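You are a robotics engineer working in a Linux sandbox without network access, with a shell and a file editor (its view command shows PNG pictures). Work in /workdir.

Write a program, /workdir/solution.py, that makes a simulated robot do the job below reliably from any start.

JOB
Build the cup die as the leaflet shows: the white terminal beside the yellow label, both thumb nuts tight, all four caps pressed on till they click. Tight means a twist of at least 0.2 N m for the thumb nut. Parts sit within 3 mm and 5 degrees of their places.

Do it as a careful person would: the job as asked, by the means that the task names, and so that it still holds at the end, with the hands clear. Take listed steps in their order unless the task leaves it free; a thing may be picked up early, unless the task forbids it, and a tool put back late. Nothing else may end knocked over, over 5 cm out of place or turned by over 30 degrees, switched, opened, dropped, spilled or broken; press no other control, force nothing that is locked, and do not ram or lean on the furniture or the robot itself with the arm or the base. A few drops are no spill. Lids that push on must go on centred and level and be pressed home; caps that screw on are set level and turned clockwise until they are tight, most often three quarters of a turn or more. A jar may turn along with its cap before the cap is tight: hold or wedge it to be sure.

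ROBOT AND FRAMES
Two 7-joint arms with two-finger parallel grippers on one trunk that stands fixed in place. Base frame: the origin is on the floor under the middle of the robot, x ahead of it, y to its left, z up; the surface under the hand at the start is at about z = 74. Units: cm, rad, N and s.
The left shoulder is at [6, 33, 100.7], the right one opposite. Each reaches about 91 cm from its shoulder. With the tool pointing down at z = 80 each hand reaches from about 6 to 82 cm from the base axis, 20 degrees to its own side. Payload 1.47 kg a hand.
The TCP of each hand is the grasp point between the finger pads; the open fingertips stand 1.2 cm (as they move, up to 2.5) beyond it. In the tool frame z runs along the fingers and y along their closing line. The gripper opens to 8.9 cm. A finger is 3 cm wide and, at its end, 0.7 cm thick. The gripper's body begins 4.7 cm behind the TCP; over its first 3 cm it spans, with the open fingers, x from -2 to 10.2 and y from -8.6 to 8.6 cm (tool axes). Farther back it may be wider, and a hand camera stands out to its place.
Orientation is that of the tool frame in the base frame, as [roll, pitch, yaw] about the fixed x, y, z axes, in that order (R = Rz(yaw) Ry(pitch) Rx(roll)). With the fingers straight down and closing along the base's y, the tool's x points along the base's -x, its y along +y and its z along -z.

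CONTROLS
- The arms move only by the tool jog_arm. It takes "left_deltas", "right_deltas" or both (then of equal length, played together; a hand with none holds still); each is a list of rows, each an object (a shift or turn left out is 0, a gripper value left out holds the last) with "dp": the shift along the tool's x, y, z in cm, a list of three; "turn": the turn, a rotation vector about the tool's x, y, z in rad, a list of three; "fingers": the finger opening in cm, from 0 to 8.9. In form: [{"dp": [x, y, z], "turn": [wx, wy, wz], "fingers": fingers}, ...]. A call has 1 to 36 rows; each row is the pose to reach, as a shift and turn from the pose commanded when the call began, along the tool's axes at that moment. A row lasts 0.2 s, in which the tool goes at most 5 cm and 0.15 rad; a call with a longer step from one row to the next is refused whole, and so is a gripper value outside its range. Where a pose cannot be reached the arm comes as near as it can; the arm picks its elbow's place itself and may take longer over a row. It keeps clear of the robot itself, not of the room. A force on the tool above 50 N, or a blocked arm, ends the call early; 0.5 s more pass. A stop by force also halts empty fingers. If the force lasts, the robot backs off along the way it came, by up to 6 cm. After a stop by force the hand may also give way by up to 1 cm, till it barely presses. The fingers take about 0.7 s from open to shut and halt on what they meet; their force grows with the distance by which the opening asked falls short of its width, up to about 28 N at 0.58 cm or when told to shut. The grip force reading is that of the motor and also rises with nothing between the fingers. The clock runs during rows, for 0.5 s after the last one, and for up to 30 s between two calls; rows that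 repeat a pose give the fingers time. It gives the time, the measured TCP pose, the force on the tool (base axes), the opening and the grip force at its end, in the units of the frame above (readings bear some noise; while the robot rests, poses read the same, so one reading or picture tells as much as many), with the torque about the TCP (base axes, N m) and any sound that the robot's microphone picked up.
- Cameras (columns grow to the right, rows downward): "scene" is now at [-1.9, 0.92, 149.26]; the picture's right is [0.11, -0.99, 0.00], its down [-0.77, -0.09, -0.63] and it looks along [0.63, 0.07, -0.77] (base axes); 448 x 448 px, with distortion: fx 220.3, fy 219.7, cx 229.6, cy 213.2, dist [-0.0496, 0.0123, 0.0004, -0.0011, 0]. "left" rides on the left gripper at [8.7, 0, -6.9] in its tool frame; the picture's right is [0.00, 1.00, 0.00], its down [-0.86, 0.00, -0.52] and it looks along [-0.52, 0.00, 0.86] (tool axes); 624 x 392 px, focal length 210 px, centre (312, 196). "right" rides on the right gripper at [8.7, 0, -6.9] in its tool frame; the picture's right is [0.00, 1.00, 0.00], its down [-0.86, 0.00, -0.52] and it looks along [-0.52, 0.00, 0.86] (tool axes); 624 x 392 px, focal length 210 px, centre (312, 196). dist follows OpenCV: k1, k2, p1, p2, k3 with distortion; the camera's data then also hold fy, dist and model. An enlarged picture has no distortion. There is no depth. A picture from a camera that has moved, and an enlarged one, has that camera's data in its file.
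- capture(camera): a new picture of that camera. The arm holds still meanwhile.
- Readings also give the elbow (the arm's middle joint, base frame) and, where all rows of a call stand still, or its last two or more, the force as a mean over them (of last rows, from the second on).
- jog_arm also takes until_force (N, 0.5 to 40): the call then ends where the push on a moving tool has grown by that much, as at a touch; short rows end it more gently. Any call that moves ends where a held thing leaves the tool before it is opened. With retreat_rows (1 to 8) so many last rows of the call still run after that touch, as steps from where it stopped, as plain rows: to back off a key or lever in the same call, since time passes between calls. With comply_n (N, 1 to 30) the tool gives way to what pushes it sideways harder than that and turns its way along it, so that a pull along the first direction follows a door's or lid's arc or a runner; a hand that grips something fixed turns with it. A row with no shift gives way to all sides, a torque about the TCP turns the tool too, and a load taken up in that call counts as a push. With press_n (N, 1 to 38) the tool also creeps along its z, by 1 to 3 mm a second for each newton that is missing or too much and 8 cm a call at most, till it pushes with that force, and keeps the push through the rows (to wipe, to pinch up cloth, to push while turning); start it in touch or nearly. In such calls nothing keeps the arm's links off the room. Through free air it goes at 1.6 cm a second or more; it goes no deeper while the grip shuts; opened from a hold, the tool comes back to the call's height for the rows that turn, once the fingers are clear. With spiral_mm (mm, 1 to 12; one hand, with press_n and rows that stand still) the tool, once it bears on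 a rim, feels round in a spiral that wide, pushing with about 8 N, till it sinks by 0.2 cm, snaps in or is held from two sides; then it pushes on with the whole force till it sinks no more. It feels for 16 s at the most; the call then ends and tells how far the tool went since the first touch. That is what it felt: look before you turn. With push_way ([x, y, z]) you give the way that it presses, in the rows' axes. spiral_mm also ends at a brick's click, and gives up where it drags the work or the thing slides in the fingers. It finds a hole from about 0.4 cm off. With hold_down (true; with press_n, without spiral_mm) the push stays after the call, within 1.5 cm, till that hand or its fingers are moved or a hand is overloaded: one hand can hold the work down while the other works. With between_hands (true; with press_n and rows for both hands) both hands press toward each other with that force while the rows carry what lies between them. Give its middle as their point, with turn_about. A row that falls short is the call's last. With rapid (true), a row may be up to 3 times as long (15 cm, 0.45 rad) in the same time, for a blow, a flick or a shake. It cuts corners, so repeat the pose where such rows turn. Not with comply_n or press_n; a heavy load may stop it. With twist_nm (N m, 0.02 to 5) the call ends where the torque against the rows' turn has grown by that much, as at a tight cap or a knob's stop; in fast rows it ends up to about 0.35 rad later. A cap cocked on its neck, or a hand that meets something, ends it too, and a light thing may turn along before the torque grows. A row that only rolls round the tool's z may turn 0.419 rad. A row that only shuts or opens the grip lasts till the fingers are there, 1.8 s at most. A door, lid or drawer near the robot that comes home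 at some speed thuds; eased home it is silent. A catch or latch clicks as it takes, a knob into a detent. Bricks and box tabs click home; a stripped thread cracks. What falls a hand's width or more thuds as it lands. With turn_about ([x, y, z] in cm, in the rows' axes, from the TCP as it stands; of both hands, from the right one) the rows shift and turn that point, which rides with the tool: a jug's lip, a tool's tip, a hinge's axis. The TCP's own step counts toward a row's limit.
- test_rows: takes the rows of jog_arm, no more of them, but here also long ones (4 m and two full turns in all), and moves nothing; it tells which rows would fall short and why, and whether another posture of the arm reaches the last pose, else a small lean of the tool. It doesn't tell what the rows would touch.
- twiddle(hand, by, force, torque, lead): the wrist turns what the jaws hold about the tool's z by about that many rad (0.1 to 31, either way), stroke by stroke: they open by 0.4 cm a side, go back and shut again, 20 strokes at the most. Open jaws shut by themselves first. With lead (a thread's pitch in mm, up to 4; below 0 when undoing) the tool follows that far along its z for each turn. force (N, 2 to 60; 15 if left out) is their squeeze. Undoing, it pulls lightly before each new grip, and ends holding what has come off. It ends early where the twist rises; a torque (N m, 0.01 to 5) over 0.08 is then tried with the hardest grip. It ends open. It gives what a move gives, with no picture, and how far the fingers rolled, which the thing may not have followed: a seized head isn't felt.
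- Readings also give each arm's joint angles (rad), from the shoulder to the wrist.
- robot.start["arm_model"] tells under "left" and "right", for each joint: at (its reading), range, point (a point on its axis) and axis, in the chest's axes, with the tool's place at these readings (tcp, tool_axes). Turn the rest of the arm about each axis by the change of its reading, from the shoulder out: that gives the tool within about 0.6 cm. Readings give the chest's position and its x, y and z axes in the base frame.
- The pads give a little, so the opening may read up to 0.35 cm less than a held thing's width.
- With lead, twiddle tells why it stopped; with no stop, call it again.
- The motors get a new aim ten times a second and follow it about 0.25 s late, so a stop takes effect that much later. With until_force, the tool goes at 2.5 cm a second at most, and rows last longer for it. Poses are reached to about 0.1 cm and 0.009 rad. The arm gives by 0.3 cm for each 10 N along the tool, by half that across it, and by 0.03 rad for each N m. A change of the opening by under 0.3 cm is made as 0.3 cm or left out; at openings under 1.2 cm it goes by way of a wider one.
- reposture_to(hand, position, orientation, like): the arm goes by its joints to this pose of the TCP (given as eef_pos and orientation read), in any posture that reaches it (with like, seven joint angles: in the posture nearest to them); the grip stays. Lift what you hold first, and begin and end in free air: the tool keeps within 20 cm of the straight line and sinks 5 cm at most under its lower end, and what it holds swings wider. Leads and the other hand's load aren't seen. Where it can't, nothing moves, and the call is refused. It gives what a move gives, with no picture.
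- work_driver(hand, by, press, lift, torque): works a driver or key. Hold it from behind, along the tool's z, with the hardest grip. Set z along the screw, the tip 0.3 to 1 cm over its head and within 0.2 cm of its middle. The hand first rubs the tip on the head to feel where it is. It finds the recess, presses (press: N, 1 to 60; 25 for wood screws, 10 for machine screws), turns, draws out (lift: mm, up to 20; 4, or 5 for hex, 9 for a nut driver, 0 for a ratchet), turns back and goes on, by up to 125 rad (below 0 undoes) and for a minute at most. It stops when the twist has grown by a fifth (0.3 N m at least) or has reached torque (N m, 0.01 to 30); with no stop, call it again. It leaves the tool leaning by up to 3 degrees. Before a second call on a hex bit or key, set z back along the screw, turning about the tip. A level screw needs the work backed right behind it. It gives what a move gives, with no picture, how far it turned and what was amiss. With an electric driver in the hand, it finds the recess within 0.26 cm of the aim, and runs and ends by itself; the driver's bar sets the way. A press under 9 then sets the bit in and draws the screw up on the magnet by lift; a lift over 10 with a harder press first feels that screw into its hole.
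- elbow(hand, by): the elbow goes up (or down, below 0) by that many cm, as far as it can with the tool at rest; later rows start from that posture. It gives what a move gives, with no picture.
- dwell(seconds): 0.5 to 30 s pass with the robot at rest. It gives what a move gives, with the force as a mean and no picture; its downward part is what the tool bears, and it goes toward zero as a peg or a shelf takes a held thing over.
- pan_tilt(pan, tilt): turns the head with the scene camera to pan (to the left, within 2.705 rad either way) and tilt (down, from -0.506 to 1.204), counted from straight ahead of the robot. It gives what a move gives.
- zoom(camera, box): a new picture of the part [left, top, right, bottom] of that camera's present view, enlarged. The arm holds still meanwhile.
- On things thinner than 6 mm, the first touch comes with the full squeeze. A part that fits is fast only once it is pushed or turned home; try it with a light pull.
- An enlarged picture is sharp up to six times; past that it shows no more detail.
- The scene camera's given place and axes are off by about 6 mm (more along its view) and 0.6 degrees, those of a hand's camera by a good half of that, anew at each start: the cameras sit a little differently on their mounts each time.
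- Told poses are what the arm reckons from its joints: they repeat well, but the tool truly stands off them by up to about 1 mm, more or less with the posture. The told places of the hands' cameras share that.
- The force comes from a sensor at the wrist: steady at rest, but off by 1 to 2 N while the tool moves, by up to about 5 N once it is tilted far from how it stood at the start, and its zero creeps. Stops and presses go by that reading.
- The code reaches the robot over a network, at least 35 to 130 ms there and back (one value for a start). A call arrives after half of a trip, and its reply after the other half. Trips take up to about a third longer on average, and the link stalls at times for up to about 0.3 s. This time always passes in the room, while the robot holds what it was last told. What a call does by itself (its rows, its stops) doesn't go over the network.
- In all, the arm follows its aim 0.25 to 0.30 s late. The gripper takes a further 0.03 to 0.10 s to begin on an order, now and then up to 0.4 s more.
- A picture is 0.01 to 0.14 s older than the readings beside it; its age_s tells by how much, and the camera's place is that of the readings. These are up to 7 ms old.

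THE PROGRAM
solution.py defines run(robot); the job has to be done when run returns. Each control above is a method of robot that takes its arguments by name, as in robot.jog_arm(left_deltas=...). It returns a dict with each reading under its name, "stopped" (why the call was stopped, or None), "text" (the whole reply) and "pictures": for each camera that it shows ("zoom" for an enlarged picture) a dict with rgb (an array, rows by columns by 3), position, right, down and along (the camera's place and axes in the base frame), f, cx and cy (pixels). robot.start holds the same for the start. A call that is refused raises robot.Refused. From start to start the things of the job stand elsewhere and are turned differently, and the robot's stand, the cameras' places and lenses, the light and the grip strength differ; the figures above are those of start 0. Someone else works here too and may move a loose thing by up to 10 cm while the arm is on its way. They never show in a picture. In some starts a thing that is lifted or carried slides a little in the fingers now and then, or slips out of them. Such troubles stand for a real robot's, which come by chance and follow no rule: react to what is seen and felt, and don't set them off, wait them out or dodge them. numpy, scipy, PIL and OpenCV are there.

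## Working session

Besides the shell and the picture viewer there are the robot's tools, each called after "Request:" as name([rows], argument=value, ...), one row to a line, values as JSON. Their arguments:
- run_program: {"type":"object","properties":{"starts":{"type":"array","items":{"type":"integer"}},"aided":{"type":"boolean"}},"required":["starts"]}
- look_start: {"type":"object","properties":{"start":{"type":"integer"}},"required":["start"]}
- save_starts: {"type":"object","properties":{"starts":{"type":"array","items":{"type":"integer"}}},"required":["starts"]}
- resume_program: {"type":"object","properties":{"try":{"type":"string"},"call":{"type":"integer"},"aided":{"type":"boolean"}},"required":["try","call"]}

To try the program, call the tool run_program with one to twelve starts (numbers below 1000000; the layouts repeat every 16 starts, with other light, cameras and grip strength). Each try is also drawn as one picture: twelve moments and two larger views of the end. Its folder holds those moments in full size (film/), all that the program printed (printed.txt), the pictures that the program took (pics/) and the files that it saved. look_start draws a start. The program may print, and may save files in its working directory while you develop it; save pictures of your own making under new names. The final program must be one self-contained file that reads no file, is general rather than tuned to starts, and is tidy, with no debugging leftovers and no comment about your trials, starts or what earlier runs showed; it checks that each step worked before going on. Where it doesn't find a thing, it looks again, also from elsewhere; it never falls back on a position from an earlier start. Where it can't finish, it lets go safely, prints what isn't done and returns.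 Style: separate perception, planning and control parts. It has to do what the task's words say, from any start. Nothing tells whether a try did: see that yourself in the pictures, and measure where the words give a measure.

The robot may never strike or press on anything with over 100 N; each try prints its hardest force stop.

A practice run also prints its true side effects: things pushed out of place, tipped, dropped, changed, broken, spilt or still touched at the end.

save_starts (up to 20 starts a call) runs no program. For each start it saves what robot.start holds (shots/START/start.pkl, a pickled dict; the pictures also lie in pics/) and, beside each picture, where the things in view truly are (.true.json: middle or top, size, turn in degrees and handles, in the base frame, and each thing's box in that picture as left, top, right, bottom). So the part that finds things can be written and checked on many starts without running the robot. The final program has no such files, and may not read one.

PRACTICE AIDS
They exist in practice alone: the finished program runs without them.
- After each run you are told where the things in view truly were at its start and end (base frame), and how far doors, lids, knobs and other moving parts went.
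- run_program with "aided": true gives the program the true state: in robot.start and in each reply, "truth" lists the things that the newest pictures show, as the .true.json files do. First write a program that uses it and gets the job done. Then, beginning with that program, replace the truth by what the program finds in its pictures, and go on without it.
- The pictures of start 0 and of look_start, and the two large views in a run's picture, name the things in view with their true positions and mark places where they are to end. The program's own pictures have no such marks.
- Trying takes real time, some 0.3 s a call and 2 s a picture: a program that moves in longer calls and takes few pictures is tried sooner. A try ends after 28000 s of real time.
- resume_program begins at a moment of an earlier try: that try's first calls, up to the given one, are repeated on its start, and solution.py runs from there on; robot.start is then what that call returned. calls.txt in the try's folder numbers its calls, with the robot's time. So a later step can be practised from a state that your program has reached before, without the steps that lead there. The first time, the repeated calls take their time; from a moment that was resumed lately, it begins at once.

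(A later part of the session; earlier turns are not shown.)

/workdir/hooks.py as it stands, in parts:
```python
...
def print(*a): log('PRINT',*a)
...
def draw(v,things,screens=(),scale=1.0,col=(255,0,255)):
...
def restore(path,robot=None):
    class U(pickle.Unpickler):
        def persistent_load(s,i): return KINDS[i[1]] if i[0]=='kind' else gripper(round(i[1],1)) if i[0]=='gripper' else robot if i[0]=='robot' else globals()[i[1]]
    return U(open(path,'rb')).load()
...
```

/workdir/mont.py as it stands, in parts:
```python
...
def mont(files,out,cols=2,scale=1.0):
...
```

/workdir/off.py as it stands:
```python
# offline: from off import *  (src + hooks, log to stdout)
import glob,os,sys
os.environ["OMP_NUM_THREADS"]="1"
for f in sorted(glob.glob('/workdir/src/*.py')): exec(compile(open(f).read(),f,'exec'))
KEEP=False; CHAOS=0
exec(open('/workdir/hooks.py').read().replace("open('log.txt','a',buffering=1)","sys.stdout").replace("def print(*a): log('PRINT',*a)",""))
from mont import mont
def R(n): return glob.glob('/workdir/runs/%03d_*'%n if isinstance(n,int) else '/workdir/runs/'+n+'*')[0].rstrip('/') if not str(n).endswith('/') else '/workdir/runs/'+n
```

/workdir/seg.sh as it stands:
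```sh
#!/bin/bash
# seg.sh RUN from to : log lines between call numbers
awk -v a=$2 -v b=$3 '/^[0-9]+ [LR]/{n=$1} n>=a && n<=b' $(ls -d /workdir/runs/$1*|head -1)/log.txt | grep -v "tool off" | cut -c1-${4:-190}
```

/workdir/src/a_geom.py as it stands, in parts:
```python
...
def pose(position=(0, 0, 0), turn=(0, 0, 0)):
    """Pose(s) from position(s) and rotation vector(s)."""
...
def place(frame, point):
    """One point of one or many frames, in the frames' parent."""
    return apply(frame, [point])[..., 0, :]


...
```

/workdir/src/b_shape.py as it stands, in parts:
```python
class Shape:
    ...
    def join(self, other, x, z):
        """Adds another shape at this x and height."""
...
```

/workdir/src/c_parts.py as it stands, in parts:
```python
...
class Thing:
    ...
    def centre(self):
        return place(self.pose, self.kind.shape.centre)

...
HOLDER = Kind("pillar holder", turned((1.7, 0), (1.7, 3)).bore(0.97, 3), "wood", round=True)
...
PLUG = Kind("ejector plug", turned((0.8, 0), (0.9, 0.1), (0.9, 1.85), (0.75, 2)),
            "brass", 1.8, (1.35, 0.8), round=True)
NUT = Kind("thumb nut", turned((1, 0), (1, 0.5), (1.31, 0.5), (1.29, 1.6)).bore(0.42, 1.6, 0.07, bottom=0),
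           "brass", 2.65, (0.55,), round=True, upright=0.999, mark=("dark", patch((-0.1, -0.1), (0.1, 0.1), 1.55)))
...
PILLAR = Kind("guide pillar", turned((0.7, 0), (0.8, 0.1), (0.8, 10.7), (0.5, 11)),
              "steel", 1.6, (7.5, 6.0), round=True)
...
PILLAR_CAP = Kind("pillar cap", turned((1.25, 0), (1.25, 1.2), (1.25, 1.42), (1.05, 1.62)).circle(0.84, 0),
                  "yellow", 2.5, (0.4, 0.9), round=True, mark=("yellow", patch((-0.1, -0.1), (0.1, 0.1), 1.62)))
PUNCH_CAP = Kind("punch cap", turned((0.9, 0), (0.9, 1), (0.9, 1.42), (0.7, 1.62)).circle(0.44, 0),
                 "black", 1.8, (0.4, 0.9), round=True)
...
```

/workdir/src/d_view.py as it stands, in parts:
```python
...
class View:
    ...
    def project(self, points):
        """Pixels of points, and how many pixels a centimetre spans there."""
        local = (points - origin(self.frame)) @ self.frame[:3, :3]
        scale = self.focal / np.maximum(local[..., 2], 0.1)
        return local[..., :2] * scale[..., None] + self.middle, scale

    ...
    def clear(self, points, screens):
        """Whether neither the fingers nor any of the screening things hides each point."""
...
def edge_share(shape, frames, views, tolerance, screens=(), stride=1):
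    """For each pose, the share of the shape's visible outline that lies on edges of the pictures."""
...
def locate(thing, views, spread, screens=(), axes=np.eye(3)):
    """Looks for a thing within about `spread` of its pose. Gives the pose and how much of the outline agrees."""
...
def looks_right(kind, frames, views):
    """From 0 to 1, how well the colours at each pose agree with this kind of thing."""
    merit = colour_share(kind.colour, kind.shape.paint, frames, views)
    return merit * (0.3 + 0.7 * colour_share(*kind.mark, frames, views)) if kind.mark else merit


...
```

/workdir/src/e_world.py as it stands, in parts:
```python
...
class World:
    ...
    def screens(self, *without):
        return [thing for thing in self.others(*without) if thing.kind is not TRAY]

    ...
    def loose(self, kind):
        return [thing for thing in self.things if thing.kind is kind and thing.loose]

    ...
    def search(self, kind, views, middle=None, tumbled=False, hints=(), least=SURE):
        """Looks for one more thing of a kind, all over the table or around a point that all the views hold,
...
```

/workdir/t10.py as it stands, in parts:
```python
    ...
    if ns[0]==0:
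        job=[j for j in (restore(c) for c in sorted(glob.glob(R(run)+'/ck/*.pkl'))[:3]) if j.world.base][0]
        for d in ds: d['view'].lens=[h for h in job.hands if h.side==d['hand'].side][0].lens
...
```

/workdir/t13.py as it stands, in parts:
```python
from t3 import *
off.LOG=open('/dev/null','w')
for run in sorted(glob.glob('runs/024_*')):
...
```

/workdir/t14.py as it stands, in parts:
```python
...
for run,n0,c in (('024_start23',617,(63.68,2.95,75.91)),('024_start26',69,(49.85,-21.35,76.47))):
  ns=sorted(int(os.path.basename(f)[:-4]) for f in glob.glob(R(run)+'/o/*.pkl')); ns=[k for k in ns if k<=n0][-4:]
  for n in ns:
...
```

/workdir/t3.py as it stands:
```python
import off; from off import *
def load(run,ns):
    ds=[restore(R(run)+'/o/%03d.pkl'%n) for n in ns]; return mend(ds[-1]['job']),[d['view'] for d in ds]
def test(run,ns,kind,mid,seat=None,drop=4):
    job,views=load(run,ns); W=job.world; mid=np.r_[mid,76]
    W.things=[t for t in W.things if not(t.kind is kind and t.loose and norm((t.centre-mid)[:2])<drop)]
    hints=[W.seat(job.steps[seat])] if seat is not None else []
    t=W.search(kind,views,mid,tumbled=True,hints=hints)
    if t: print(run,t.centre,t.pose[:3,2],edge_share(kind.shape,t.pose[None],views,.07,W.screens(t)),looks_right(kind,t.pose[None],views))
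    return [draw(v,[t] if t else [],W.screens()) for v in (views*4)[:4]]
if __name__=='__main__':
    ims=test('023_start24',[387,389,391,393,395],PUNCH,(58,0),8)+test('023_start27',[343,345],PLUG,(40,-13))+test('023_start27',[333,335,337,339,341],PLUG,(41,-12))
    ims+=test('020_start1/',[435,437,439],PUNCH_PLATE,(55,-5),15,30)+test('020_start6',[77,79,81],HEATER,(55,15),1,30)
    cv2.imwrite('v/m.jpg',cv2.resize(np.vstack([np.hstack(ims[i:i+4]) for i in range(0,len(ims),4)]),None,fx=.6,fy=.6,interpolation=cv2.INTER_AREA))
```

View /workdir/v/m.jpg

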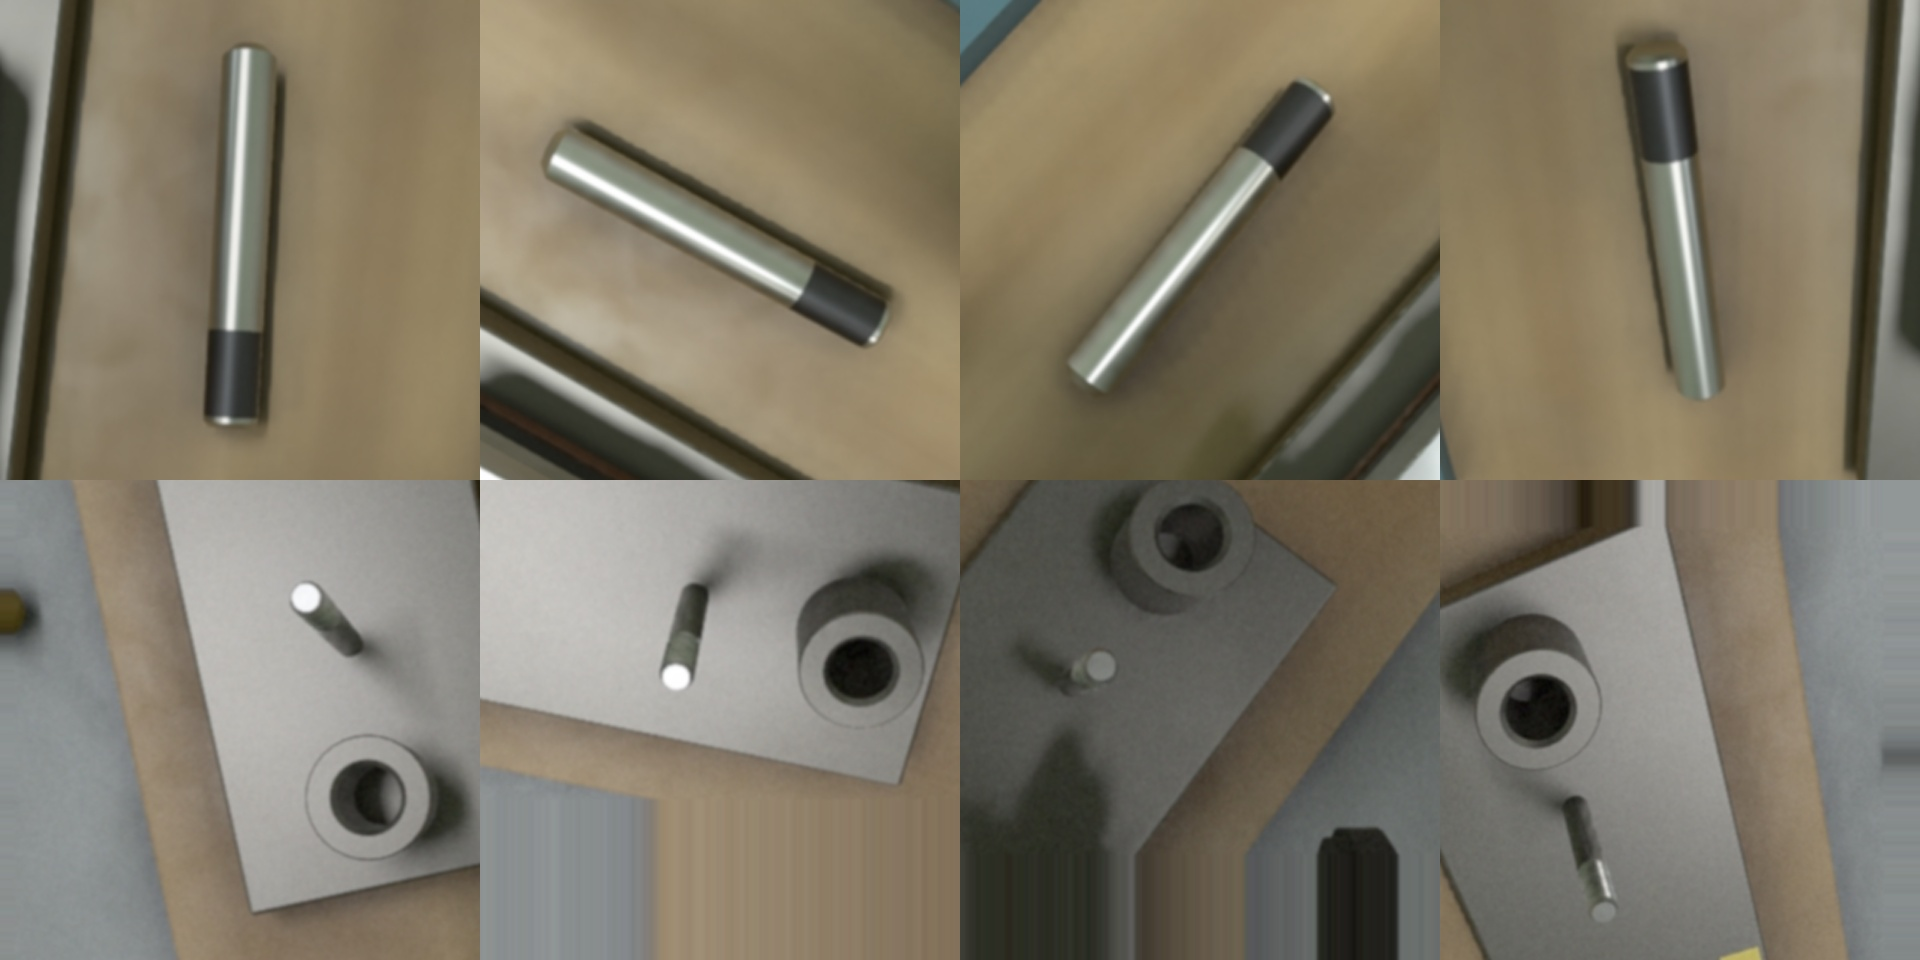

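```bash
cd /workdir; cat > t15.py <<'E'
from t3 import *
off.LOG=open('/dev/null','w')
def survey_data(run):
    ns=sorted(int(os.path.basename(f)[:-4]) for f in glob.glob(R(run)+'/o/*.pkl'))[:12]
    ds=[restore(R(run)+'/o/%03d.pkl'%n) for n in ns]
    job=restore(sorted(glob.glob(R(run)+'/ck/*.pkl'),key=lambda f:int(os.path.basename(f)[:-4]))[0])
    for d in ds: d['view'].lens=[h for h in job.hands if h.side==d['hand'].side][0].lens
    return job,[d['view'] for d in ds]
RUNS=[r[5:]+'/' for r in sorted(glob.glob('runs/*')) if os.path.exists(r+'/o/003.pkl') and os.path.exists(r+'/o/026.pkl')]
if __name__=='__main__':
  print(RUNS)
  for run in RUNS:
    try: job,views=survey_data(run)
    except Exception as e: print(run,repr(e)); continue
    W=job.world; W.area=np.array([(24.,-60),(90,60)]); W.phantoms=[]
    W.things=[t for t in W.things if t.kind not in(HOLDER,PILLAR,NUT,PILLAR_CAP,PLUG,PUNCH_CAP)]
    out=[]
    for i in range(3):
        h=W.search(HOLDER,views,least=0.1)
        if h is None: break
        s=edge_share(HOLDER.shape,h.pose[None],views,.07,W.screens(h))[0]
        f,ps=locate(Thing(PILLAR,h.pose),views,(0.1, 0.1, 0.1, 0.015, 0.015, 0.01),W.screens())
        out.append('%s s%.2f l%.2f p%.2f'%(h.centre[:2].round(1),s,looks_right(HOLDER,h.pose[None],views)[0],ps))
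    print(run,' | '.join(out))
E
python t15.py
```

```text
['010_start0/', '020_start1/', '020_start13/', '020_start3/', '020_start6/', '023_start18/', '023_start20/', '023_start23/', '023_start24/', '023_start26/', '023_start27/', '024_start18/', '024_start21/', '024_start23/', '024_start24/', '024_start25/', '024_start26/', '024_start27/', '024_start28/']
010_start0/ [ 73.5 -14.5] s0.77 l0.99 p0.78 | [ 73.6 -21.6] s0.77 l0.88 p0.74 | [ 50.1 -16.8] s0.24 l0.86 p0.19
020_start1/ [ 78.5 -31.6] s0.57 l0.86 p0.73 | [ 78.6 -24.6] s0.55 l0.86 p0.60 | [ 63.  -38.2] s0.40 l0.73 p0.08
020_start13/ [ 73.5 -34.4] s0.61 l0.94 p0.65 | [ 73.5 -41.4] s0.53 l0.83 p0.80 | [ 57.5 -42.4] s0.45 l0.70 p0.00
020_start3/ [ 73.4 -24.5] s0.70 l0.91 p0.78 | [ 73.4 -31.4] s0.64 l0.95 p0.72 | [ 57.6 -38. ] s0.42 l0.85 p0.48
020_start6/ [ 73.5 -19.3] s0.67 l0.88 p0.66 | [ 73.6 -26.4] s0.55 l0.90 p0.77 | [ 49.7 -34. ] s0.34 l0.59 p0.11
023_start18/ [ 73.9 -13.9] s0.62 l0.98 p0.78 | [ 73.8 -20.9] s0.57 l0.82 p0.59 | [65.7 -4.3] s0.42 l0.63 p0.02
023_start20/ [ 73.4 -19.4] s0.80 l0.86 p0.74 | [ 73.4 -26.4] s0.69 l0.85 p0.85 | [ 49.5 -34. ] s0.38 l0.56 p0.10
023_start23/ [ 73.5 -24.5] s0.69 l0.96 p0.85 | [ 73.5 -31.5] s0.71 l0.89 p0.81 | [ 57.7 -38. ] s0.50 l0.84 p0.50
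023_start24/ [ 78.5 -19.4] s0.74 l0.88 p0.75 | [ 78.5 -26.4] s0.65 l0.90 p0.68 | [ 52.7 -35.8] s0.36 l0.72 p0.04
023_start26/ [ 73.5 -34.5] s0.72 l0.94 p0.69 | [ 73.5 -41.5] s0.46 l0.88 p0.84 | [ 57.4 -42.6] s0.46 l0.70 p0.00
023_start27/ [ 78.3 -19.3] s0.55 l0.85 p0.63 | [ 78.4 -26.3] s0.45 l0.89 p0.49 | [57.  20.6] s0.39 l0.55 p0.39
024_start18/ [ 73.7 -21.4] s0.72 l0.88 p0.68 | [ 73.6 -14.4] s0.60 l0.98 p0.82 | [ 50.1 -22.5] s0.26 l0.53 p0.07
024_start21/ [ 73.7 -36.5] s0.69 l0.94 p0.68 | [ 73.7 -29.6] s0.61 l0.95 p0.78 | [ 57.7 -37.1] s0.36 l0.86 p0.85
024_start23/ [ 73.5 -24.5] s0.71 l0.95 p0.87 | [ 73.5 -31.5] s0.74 l0.88 p0.82 | [ 57.6 -38. ] s0.46 l0.85 p0.35
024_start24/ [ 78.5 -19.4] s0.73 l0.88 p0.79 | [ 78.6 -26.4] s0.68 l0.91 p0.72 | [74.5 42.1] s0.30 l0.80 p0.41
024_start25/ [ 73.5 -19.5] s0.79 l0.86 p0.81 | [ 73.5 -26.6] s0.69 l0.96 p0.86 | [ 56.9 -16.9] s0.47 l0.65 p0.29
024_start26/ [ 73.5 -34.5] s0.71 l0.96 p0.69 | [ 73.5 -41.5] s0.45 l0.88 p0.79 | [ 57.5 -42.5] s0.46 l0.70 p0.00
024_start27/ [ 78.3 -19.3] s0.54 l0.84 p0.53 | [ 78.4 -26.3] s0.47 l0.86 p0.53 | [57.6 20.6] s0.36 l0.73 p0.33
024_start28/ [ 78.4 -19.7] s0.75 l0.90 p0.76 | [ 78.4 -26.7] s0.61 l0.96 p0.77 | [76.  41.4] s0.25 l0.95 p0.26
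```

```bash
cd /workdir; grep -n "refused\|would meet" runs/024_*/log.txt | grep -v PRINT | cut -c1-260 | awk -F: '{c[$1]++; if(c[$1]<=2) print}'; ./seg.sh 024_start28 243 300 200 | grep -v 'locate\[' | head -60
```

```text
runs/024_start23/log.txt:799:630 R 29r f8.9 p[38.56 13.46 85.03] F[0.6 -0.4 -0.3] w2.44 | right hand out of reach, approached as far as the arm can: row 3 (row 3: the arm would meet the other arm; short by 2.1 cm and 0.0 rad)
runs/024_start23/log.txt:800:631 R 19r f8.9 p[38.58 13.45 85.01] F[0.6 -0.4 -0.3] w2.44 | right hand out of reach, approached as far as the arm can: row 1 (row 1: the arm would meet the other arm; short by 0.2 cm and 0.052 rad)
runs/024_start26/log.txt:907:=== MISHAP left cup punch: the robot refused a call (it found no way there; nothing moved) (checkpoint 832, real 4146s)
runs/024_start26/log.txt:914:=== MISHAP left cup punch: the robot refused a call (it found no way there; nothing moved) (checkpoint 834, real 4158s)
244 L 1r f0.0 p[46.01 -3.03 90.43] F[0.4 0.4 -0.1] w0.00
245 L 9r p[43.85 -3.75 80. ] F[0.5 0.2 -0.1] w0.00
246 L 10r until_=3 p[43.91 -3.78 78.14] F[0.5 0.5 0.4] w0.00 STOP 9: touch
247 L 15r press_=5 p[41.34 -1.03 78.17] F[3. 0.5 6.6] w0.00
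=== MISHAP left ejector plug: the ejector plug lay where it couldn't be grasped (checkpoint 247, real 1283s)
PRINT left ejector plug: the ejector plug lay where it couldn't be grasped
248 L 4r until_=15 p[41.06 -0.92 78.82] F[0.4 0.3 -0.1] w0.00
249 L 20r p[38.99 -3.11 85.22] F[0.5 0.7 -0.4] w0.00 j3=0.9
250 L 20r f8.9 p[36.72 -5.5 102.59] F[0.3 0.3 -0.3] w8.88 j3=1.6
252 L 14r f8.9 p[46.98 4.19 99.18] F[0.7 0.6 0. ] w8.88 j3=1.6
254 L 14r f8.9 p[44.48 -4.5 104.55] F[0.4 0.4 -0.2] w8.88 j3=1.3
256 L 14r f8.9 p[34.73 -7.68 95.35] F[0.4 -0.2 -0.1] w8.88 j3=0.9
258 L 14r f8.9 p[45.32 3.39 102.59] F[0.5 0.4 -0.1] w8.88
   refine punch cap merit 0.47 at [62.69 -16.46 75.84] lean 0.0 err[0.19 0.04 -0.16]
   refine punch cap merit 0.45 at [62.73 -21.51 75.84] lean 0.0
   review missing [] 11s
=== left ejector plug (checkpoint 259, real 1315s)
   plan_pick None 0.4s
   plan_drag [44.16 -4.06 75.6 ] [-2.83 2.83 0. ]
260 L 1r f0.0 p[45.32 3.39 102.59] F[0.4 0.4 -0.2] w0.00
261 L 12r p[43.86 -3.85 79.97] F[0.3 0.4 -0.2] w0.00
262 L 10r until_=3 p[43.89 -3.81 77.46] F[0.2 0.4 -0.1] w0.00
263 L 15r press_=5 p[41.2 -1.18 77.38] F[2. -0.6 3.7] w0.00
=== MISHAP left ejector plug: the ejector plug lay where it couldn't be grasped (checkpoint 263, real 1329s)
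PRINT left ejector plug: the ejector plug lay where it couldn't be grasped
264 L 4r until_=15 p[41.03 -1. 78.11] F[0.2 0.5 -0.4] w0.00
265 L 21r p[38.95 -3.15 85.22] F[0. 0.5 -0.5] w0.00 j3=1.2
266 L 20r f8.9 p[36.76 -5.51 102.5 ] F[0.6 0.3 -0.2] w8.88 j3=1.8
268 L 14r f8.9 p[46.98 4.2 99.15] F[0.7 0.7 -0.1] w8.88 j3=1.7
270 L 14r f8.9 p[44.46 -4.53 104.65] F[0.4 0.5 -0.1] w8.88 j3=1.5
272 L 14r f8.9 p[34.8 -7.69 95.3 ] F[0.2 -0.2 -0.2] w8.88 j3=1.0
274 L 14r f8.9 p[45.36 3.38 102.56] F[0.4 0.4 -0.1] w8.88 j3=0.9
   refine punch cap merit 0.49 at [62.7 -16.46 75.84] lean 0.0 err[0.2 0.04 -0.16]
   refine punch cap merit 0.47 at [62.73 -21.5 75.84] lean 0.0
   review missing [] 16s
=== left ejector plug (checkpoint 275, real 1367s)
   plan_pick None 0.6s
   plan_drag [44.16 -4.06 75.6 ] [-2.83 2.83 0. ]
276 L 1r f0.0 p[45.35 3.38 102.55] F[0.4 0.4 -0.3] w0.00 j3=0.9
277 L 12r p[43.87 -3.86 79.94] F[0.3 0.5 -0.1] w0.00
278 L 10r until_=3 p[43.94 -3.79 77.49] F[0.3 0.3 0. ] w0.00
279 L 15r press_=5 p[41.29 -1.13 76.37] F[2.6 -1.4 4.4] w0.00
=== MISHAP left ejector plug: the ejector plug lay where it couldn't be grasped (checkpoint 279, real 1381s)
PRINT left ejector plug: the ejector plug lay where it couldn't be grasped
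280 L 4r until_=15 p[41.07 -0.98 77.01] F[0.4 0.3 -0.3] w0.00
281 L 21r p[39.06 -3.12 85.26] F[0.3 0.6 -0.1] w0.00 j3=1.2
282 L 20r f8.9 p[36.67 -5.53 102.6 ] F[0.3 0.3 -0.2] w8.88 j3=1.8
284 L 14r f8.9 p[47.04 4.15 99.12] F[0.6 0.7 0. ] w8.88 j3=1.8
286 L 14r f8.9 p[44.49 -4.48 104.55] F[0.4 0.4 -0.2] w8.88 j3=1.6
288 L 14r f8.9 p[34.73 -7.71 95.37] F[0.2 -0.2 -0.1] w8.88 j3=1.0
290 L 14r f8.9 p[45.32 3.37 102.56] F[0.2 0.4 -0.3] w8.88 j3=1.0
   refine punch cap merit 0.48 at [62.68 -16.49 75.84] lean 0.0 err[0.18 0.01 -0.16]
   refine punch cap merit 0.48 at [62.7 -21.51 75.84] lean 0.0
   review missing [] 13s
=== left ejector plug (checkpoint 291, real 1417s)
   plan_pick None 0.2s
   plan_drag [44.16 -4.06 75.6 ] [-2.83 2.83 0. ]
292 L 1r f0.0 p[45.31 3.37 102.56] F[0.3 0.4 -0.3] w0.00 j3=1.0
293 L 12r p[43.81 -3.78 79.91] F[0.4 0.3 -0.2] w0.00 j3=0.8
294 L 10r until_=3 p[43.82 -3.8 77.41] F[0.2 0.4 -0.1] w0.00
```

```bash
cd /workdir; cat > t14.py <<'E'
from t3 import *
job,views=load('024_start28',[267,269,271,273,275]); W=job.world
for t in W.loose(PLUG):
    top=place(t.pose,2*Z)[None]; print(t.centre,top)
    for v in views: print(v.project(top)[0],v.clear(top,()),[s.kind.name for s in W.screens(t) if not v.clear(top,[s])[0]])
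ims=[draw(v,W.things,W.screens()) for v in views[:4]]; mont(ims,'v/m.jpg',2,1.3)
E
python t14.py; ./seg.sh 024_start26 800 836 220 | grep -v 'locate\['
```

```text
[ 54.49 -21.89  76.03] [[ 54.49 -21.89  77.03]]
[[117.4  263.01]] [ True] []
[[138.01  43.1 ]] [ True] []
[[389.66 -73.58]] [ True] []
[[539.77 157.51]] [ True] []
[[426.35 325.82]] [ True] []
[44.16 -4.06 74.69] [[45.16 -4.07 74.71]]
[[309.34 201.1 ]] [ True] ['draw ring']
[[302.85 201.17]] [ True] ['draw ring']
[[304.26 185.11]] [ True] ['draw ring']
[[316.11 190.22]] [ True] ['draw ring']
[[322.56 188.3 ]] [ True] ['draw ring']
800 L 13r f8.9 p[64.9 31.85 100.15] F[1.2 0.1 -1.2] w8.88 j3=0.9 | hardest press of base, trunk or arm so far: 51 N
802 L 8r f8.9 p[54.5 37.39 103.41] F[1.1 -0.3 -0.8] w8.88 | hardest press of base, trunk or arm so far: 51 N
804 L 10r f8.9 p[37.38 38.94 103.75] F[0.9 -0.5 -0.6] w8.88 | hardest press of base, trunk or arm so far: 51 N
806 L repostu p[30.01 52.1 103.98] F[0.8 -0.5 -0.5] w8.88 | hardest press of base, trunk or arm so far: 51 N
807 R 18r f8.9 p[37.49 -15.14 103.92] F[0.4 -0.4 -0.3] w8.88 | hardest press of base, trunk or arm so far: 51 N
809 R 10r f8.9 p[54.44 -16.69 103.48] F[0.7 -0.2 -0.2] w8.88 | hardest press of base, trunk or arm so far: 51 N
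811 R 8r f8.9 p[64.91 -22.24 100.35] F[0.5 -0.1 0. ] w8.88 | hardest press of base, trunk or arm so far: 51 N
813 R 13r f8.9 p[64.98 -48.26 100.24] F[0.5 0. 0.1] w8.88 | hardest press of base, trunk or arm so far: 51 N
815 R 8r f8.9 p[54.47 -42.66 103.5 ] F[0.9 -0.4 0.1] w8.88 | hardest press of base, trunk or arm so far: 51 N
817 R 10r f8.9 p[37.47 -41.13 103.87] F[0.7 -0.1 -0.4] w8.88 | hardest press of base, trunk or arm so far: 51 N
   review missing ['rubber spring'] 14s
   search rubber spring None 4.5s
=== left cup punch (checkpoint 818, real 4094s)
   plan_pick left cost 7.1 direct False p[37.55 -6.04 77.31] head -1 tilt -26 hold [-3.76 0. 3.12] 0.8s
819 R repostu p[30. -51.98 104.02] F[0.8 -0.1 -0.6] w8.88 | hardest press of base, trunk or arm so far: 51 N
820 L 35r f8.9 p[37.47 -6.49 84.18] F[1.2 -0.1 -0.1] w8.88 | hardest press of base, trunk or arm so far: 51 N
   refine cup punch merit 0.76 at [38.89 -5.9 75.79] lean 96.1 err[0.19 0. -0.01]
822 L 5r f4.7 p[37.64 -6.15 80.59] F[1.6 0.1 -0.2] w4.72 | hardest press of base, trunk or arm so far: 51 N
   refine cup punch merit 0.78 at [38.94 -5.87 75.79] lean 96.0 err[0.24 0.03 -0.01]
824 L 3r p[37.67 -6.17 80.5 ] F[1.4 -0.1 -0.2] w4.72 | hardest press of base, trunk or arm so far: 51 N
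825 L 8r until_=5 p[37.64 -5.99 77.25] F[1.1 0.3 -0.3] w4.72 | hardest press of base, trunk or arm so far: 51 N
826 L 1r f0.0 p[37.61 -5.97 77.23] F[1. 0.1 -0.4] w3.24 | hardest press of base, trunk or arm so far: 51 N
   held 0.83 d[-0. 0. 0.] turn[-0. 0.6 -0. ] err[0.2 0.06 0.09]
   plan_put p[37.25 -10.51 78.64] head 120 tilt 70 c4.3 1.0s
   plan_put p[36.96 -6.83 78.88] head 135 tilt 65 c4.3 1.1s
   plan_put p[37.04 -9.47 78.59] head -120 tilt 75 c5.7 1.0s
   plan_put p[37.04 -6.9 79.08] head 135 tilt 60 c4.6 1.2s
828 L 28r p[37.62 -10.17 80.69] F[2.2 1.5 -2.5] w3.24 j3=1.2 STOP 28: the arm was blocked (forearm on something outside) | the left forearm leant on something, up to 47 N / hardest press of base, trunk or arm so far: 51 
=== MISHAP left cup punch: the left hand didn't get to its goal (stopped in row 28 (left hand): the arm was blocked (forearm on something outside); the commanded pose is now the measured one) (checkpoint 828, real 4130s)
PRINT left cup punch: the left hand didn't get to its goal (stopped in row 28 (left hand): the arm was blocked (forearm on something outside); the commanded pose is now the measured one)
829 L 4r until_=15 p[37.62 -10.23 81.66] F[2.2 1.6 -2.6] w3.24 j3=1.2 | the left forearm leant on something, up to 11 N / hardest press of base, trunk or arm so far: 51 N
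   plan_put p[37.25 -10.51 78.64] head 120 tilt 70 c4.2 1.0s
   plan_put p[36.96 -6.83 78.88] head 135 tilt 65 c4.2 1.1s
   plan_put p[37.04 -9.47 78.59] head -120 tilt 75 c5.7 0.9s
   plan_put p[37.04 -6.9 79.08] head 135 tilt 60 c4.5 1.3s
830 L 22r until_=15 p[37.67 -10.22 91.71] F[2.8 1.6 -2.3] w3.24 j3=1.5 | hardest press of base, trunk or arm so far: 51 N
831 L 5r p[38.07 -10.77 103.07] F[2.4 1.8 -2.5] w3.24 j3=1.7 | hardest press of base, trunk or arm so far: 51 N
=== MISHAP left cup punch: the robot refused a call (it found no way there; nothing moved) (checkpoint 832, real 4146s)
PRINT left cup punch: the robot refused a call (it found no way there; nothing moved)
833 L 4r until_=15 p[38.06 -10.76 104.07] F[2.5 1.8 -2.6] w3.24 j3=1.7 | hardest press of base, trunk or arm so far: 51 N
   plan_put p[37.25 -10.51 78.64] head 120 tilt 70 c4.2 1.7s
   plan_put p[36.96 -6.83 78.88] head 135 tilt 65 c4.2 1.7s
   plan_put p[37.04 -9.47 78.59] head -120 tilt 75 c5.7 1.6s
   plan_put p[37.04 -6.9 79.08] head 135 tilt 60 c4.5 2.2s
=== MISHAP left cup punch: the robot refused a call (it found no way there; nothing moved) (checkpoint 834, real 4158s)
PRINT left cup punch: the robot refused a call (it found no way there; nothing moved)
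835 L 4r until_=15 p[38.08 -10.79 105.08] F[2.5 1.9 -2.5] w3.24 j3=1.8 | hardest press of base, trunk or arm so far: 51 N
   plan_put p[37.25 -10.51 78.64] head 120 tilt 70 c4.2 2.1s
   plan_put p[36.96 -6.83 78.88] head 135 tilt 65 c4.2 2.3s
   plan_put p[37.04 -9.47 78.59] head -120 tilt 75 c5.7 1.9s
   plan_put p[37.04 -6.9 79.08] head 135 tilt 60 c4.5 2.3s
=== MISHAP left cup punch: the robot refused a call (it found no way there; nothing moved) (checkpoint 836, real 4173s)
PRINT left cup punch: the robot refused a call (it found no way there; nothing moved)
```

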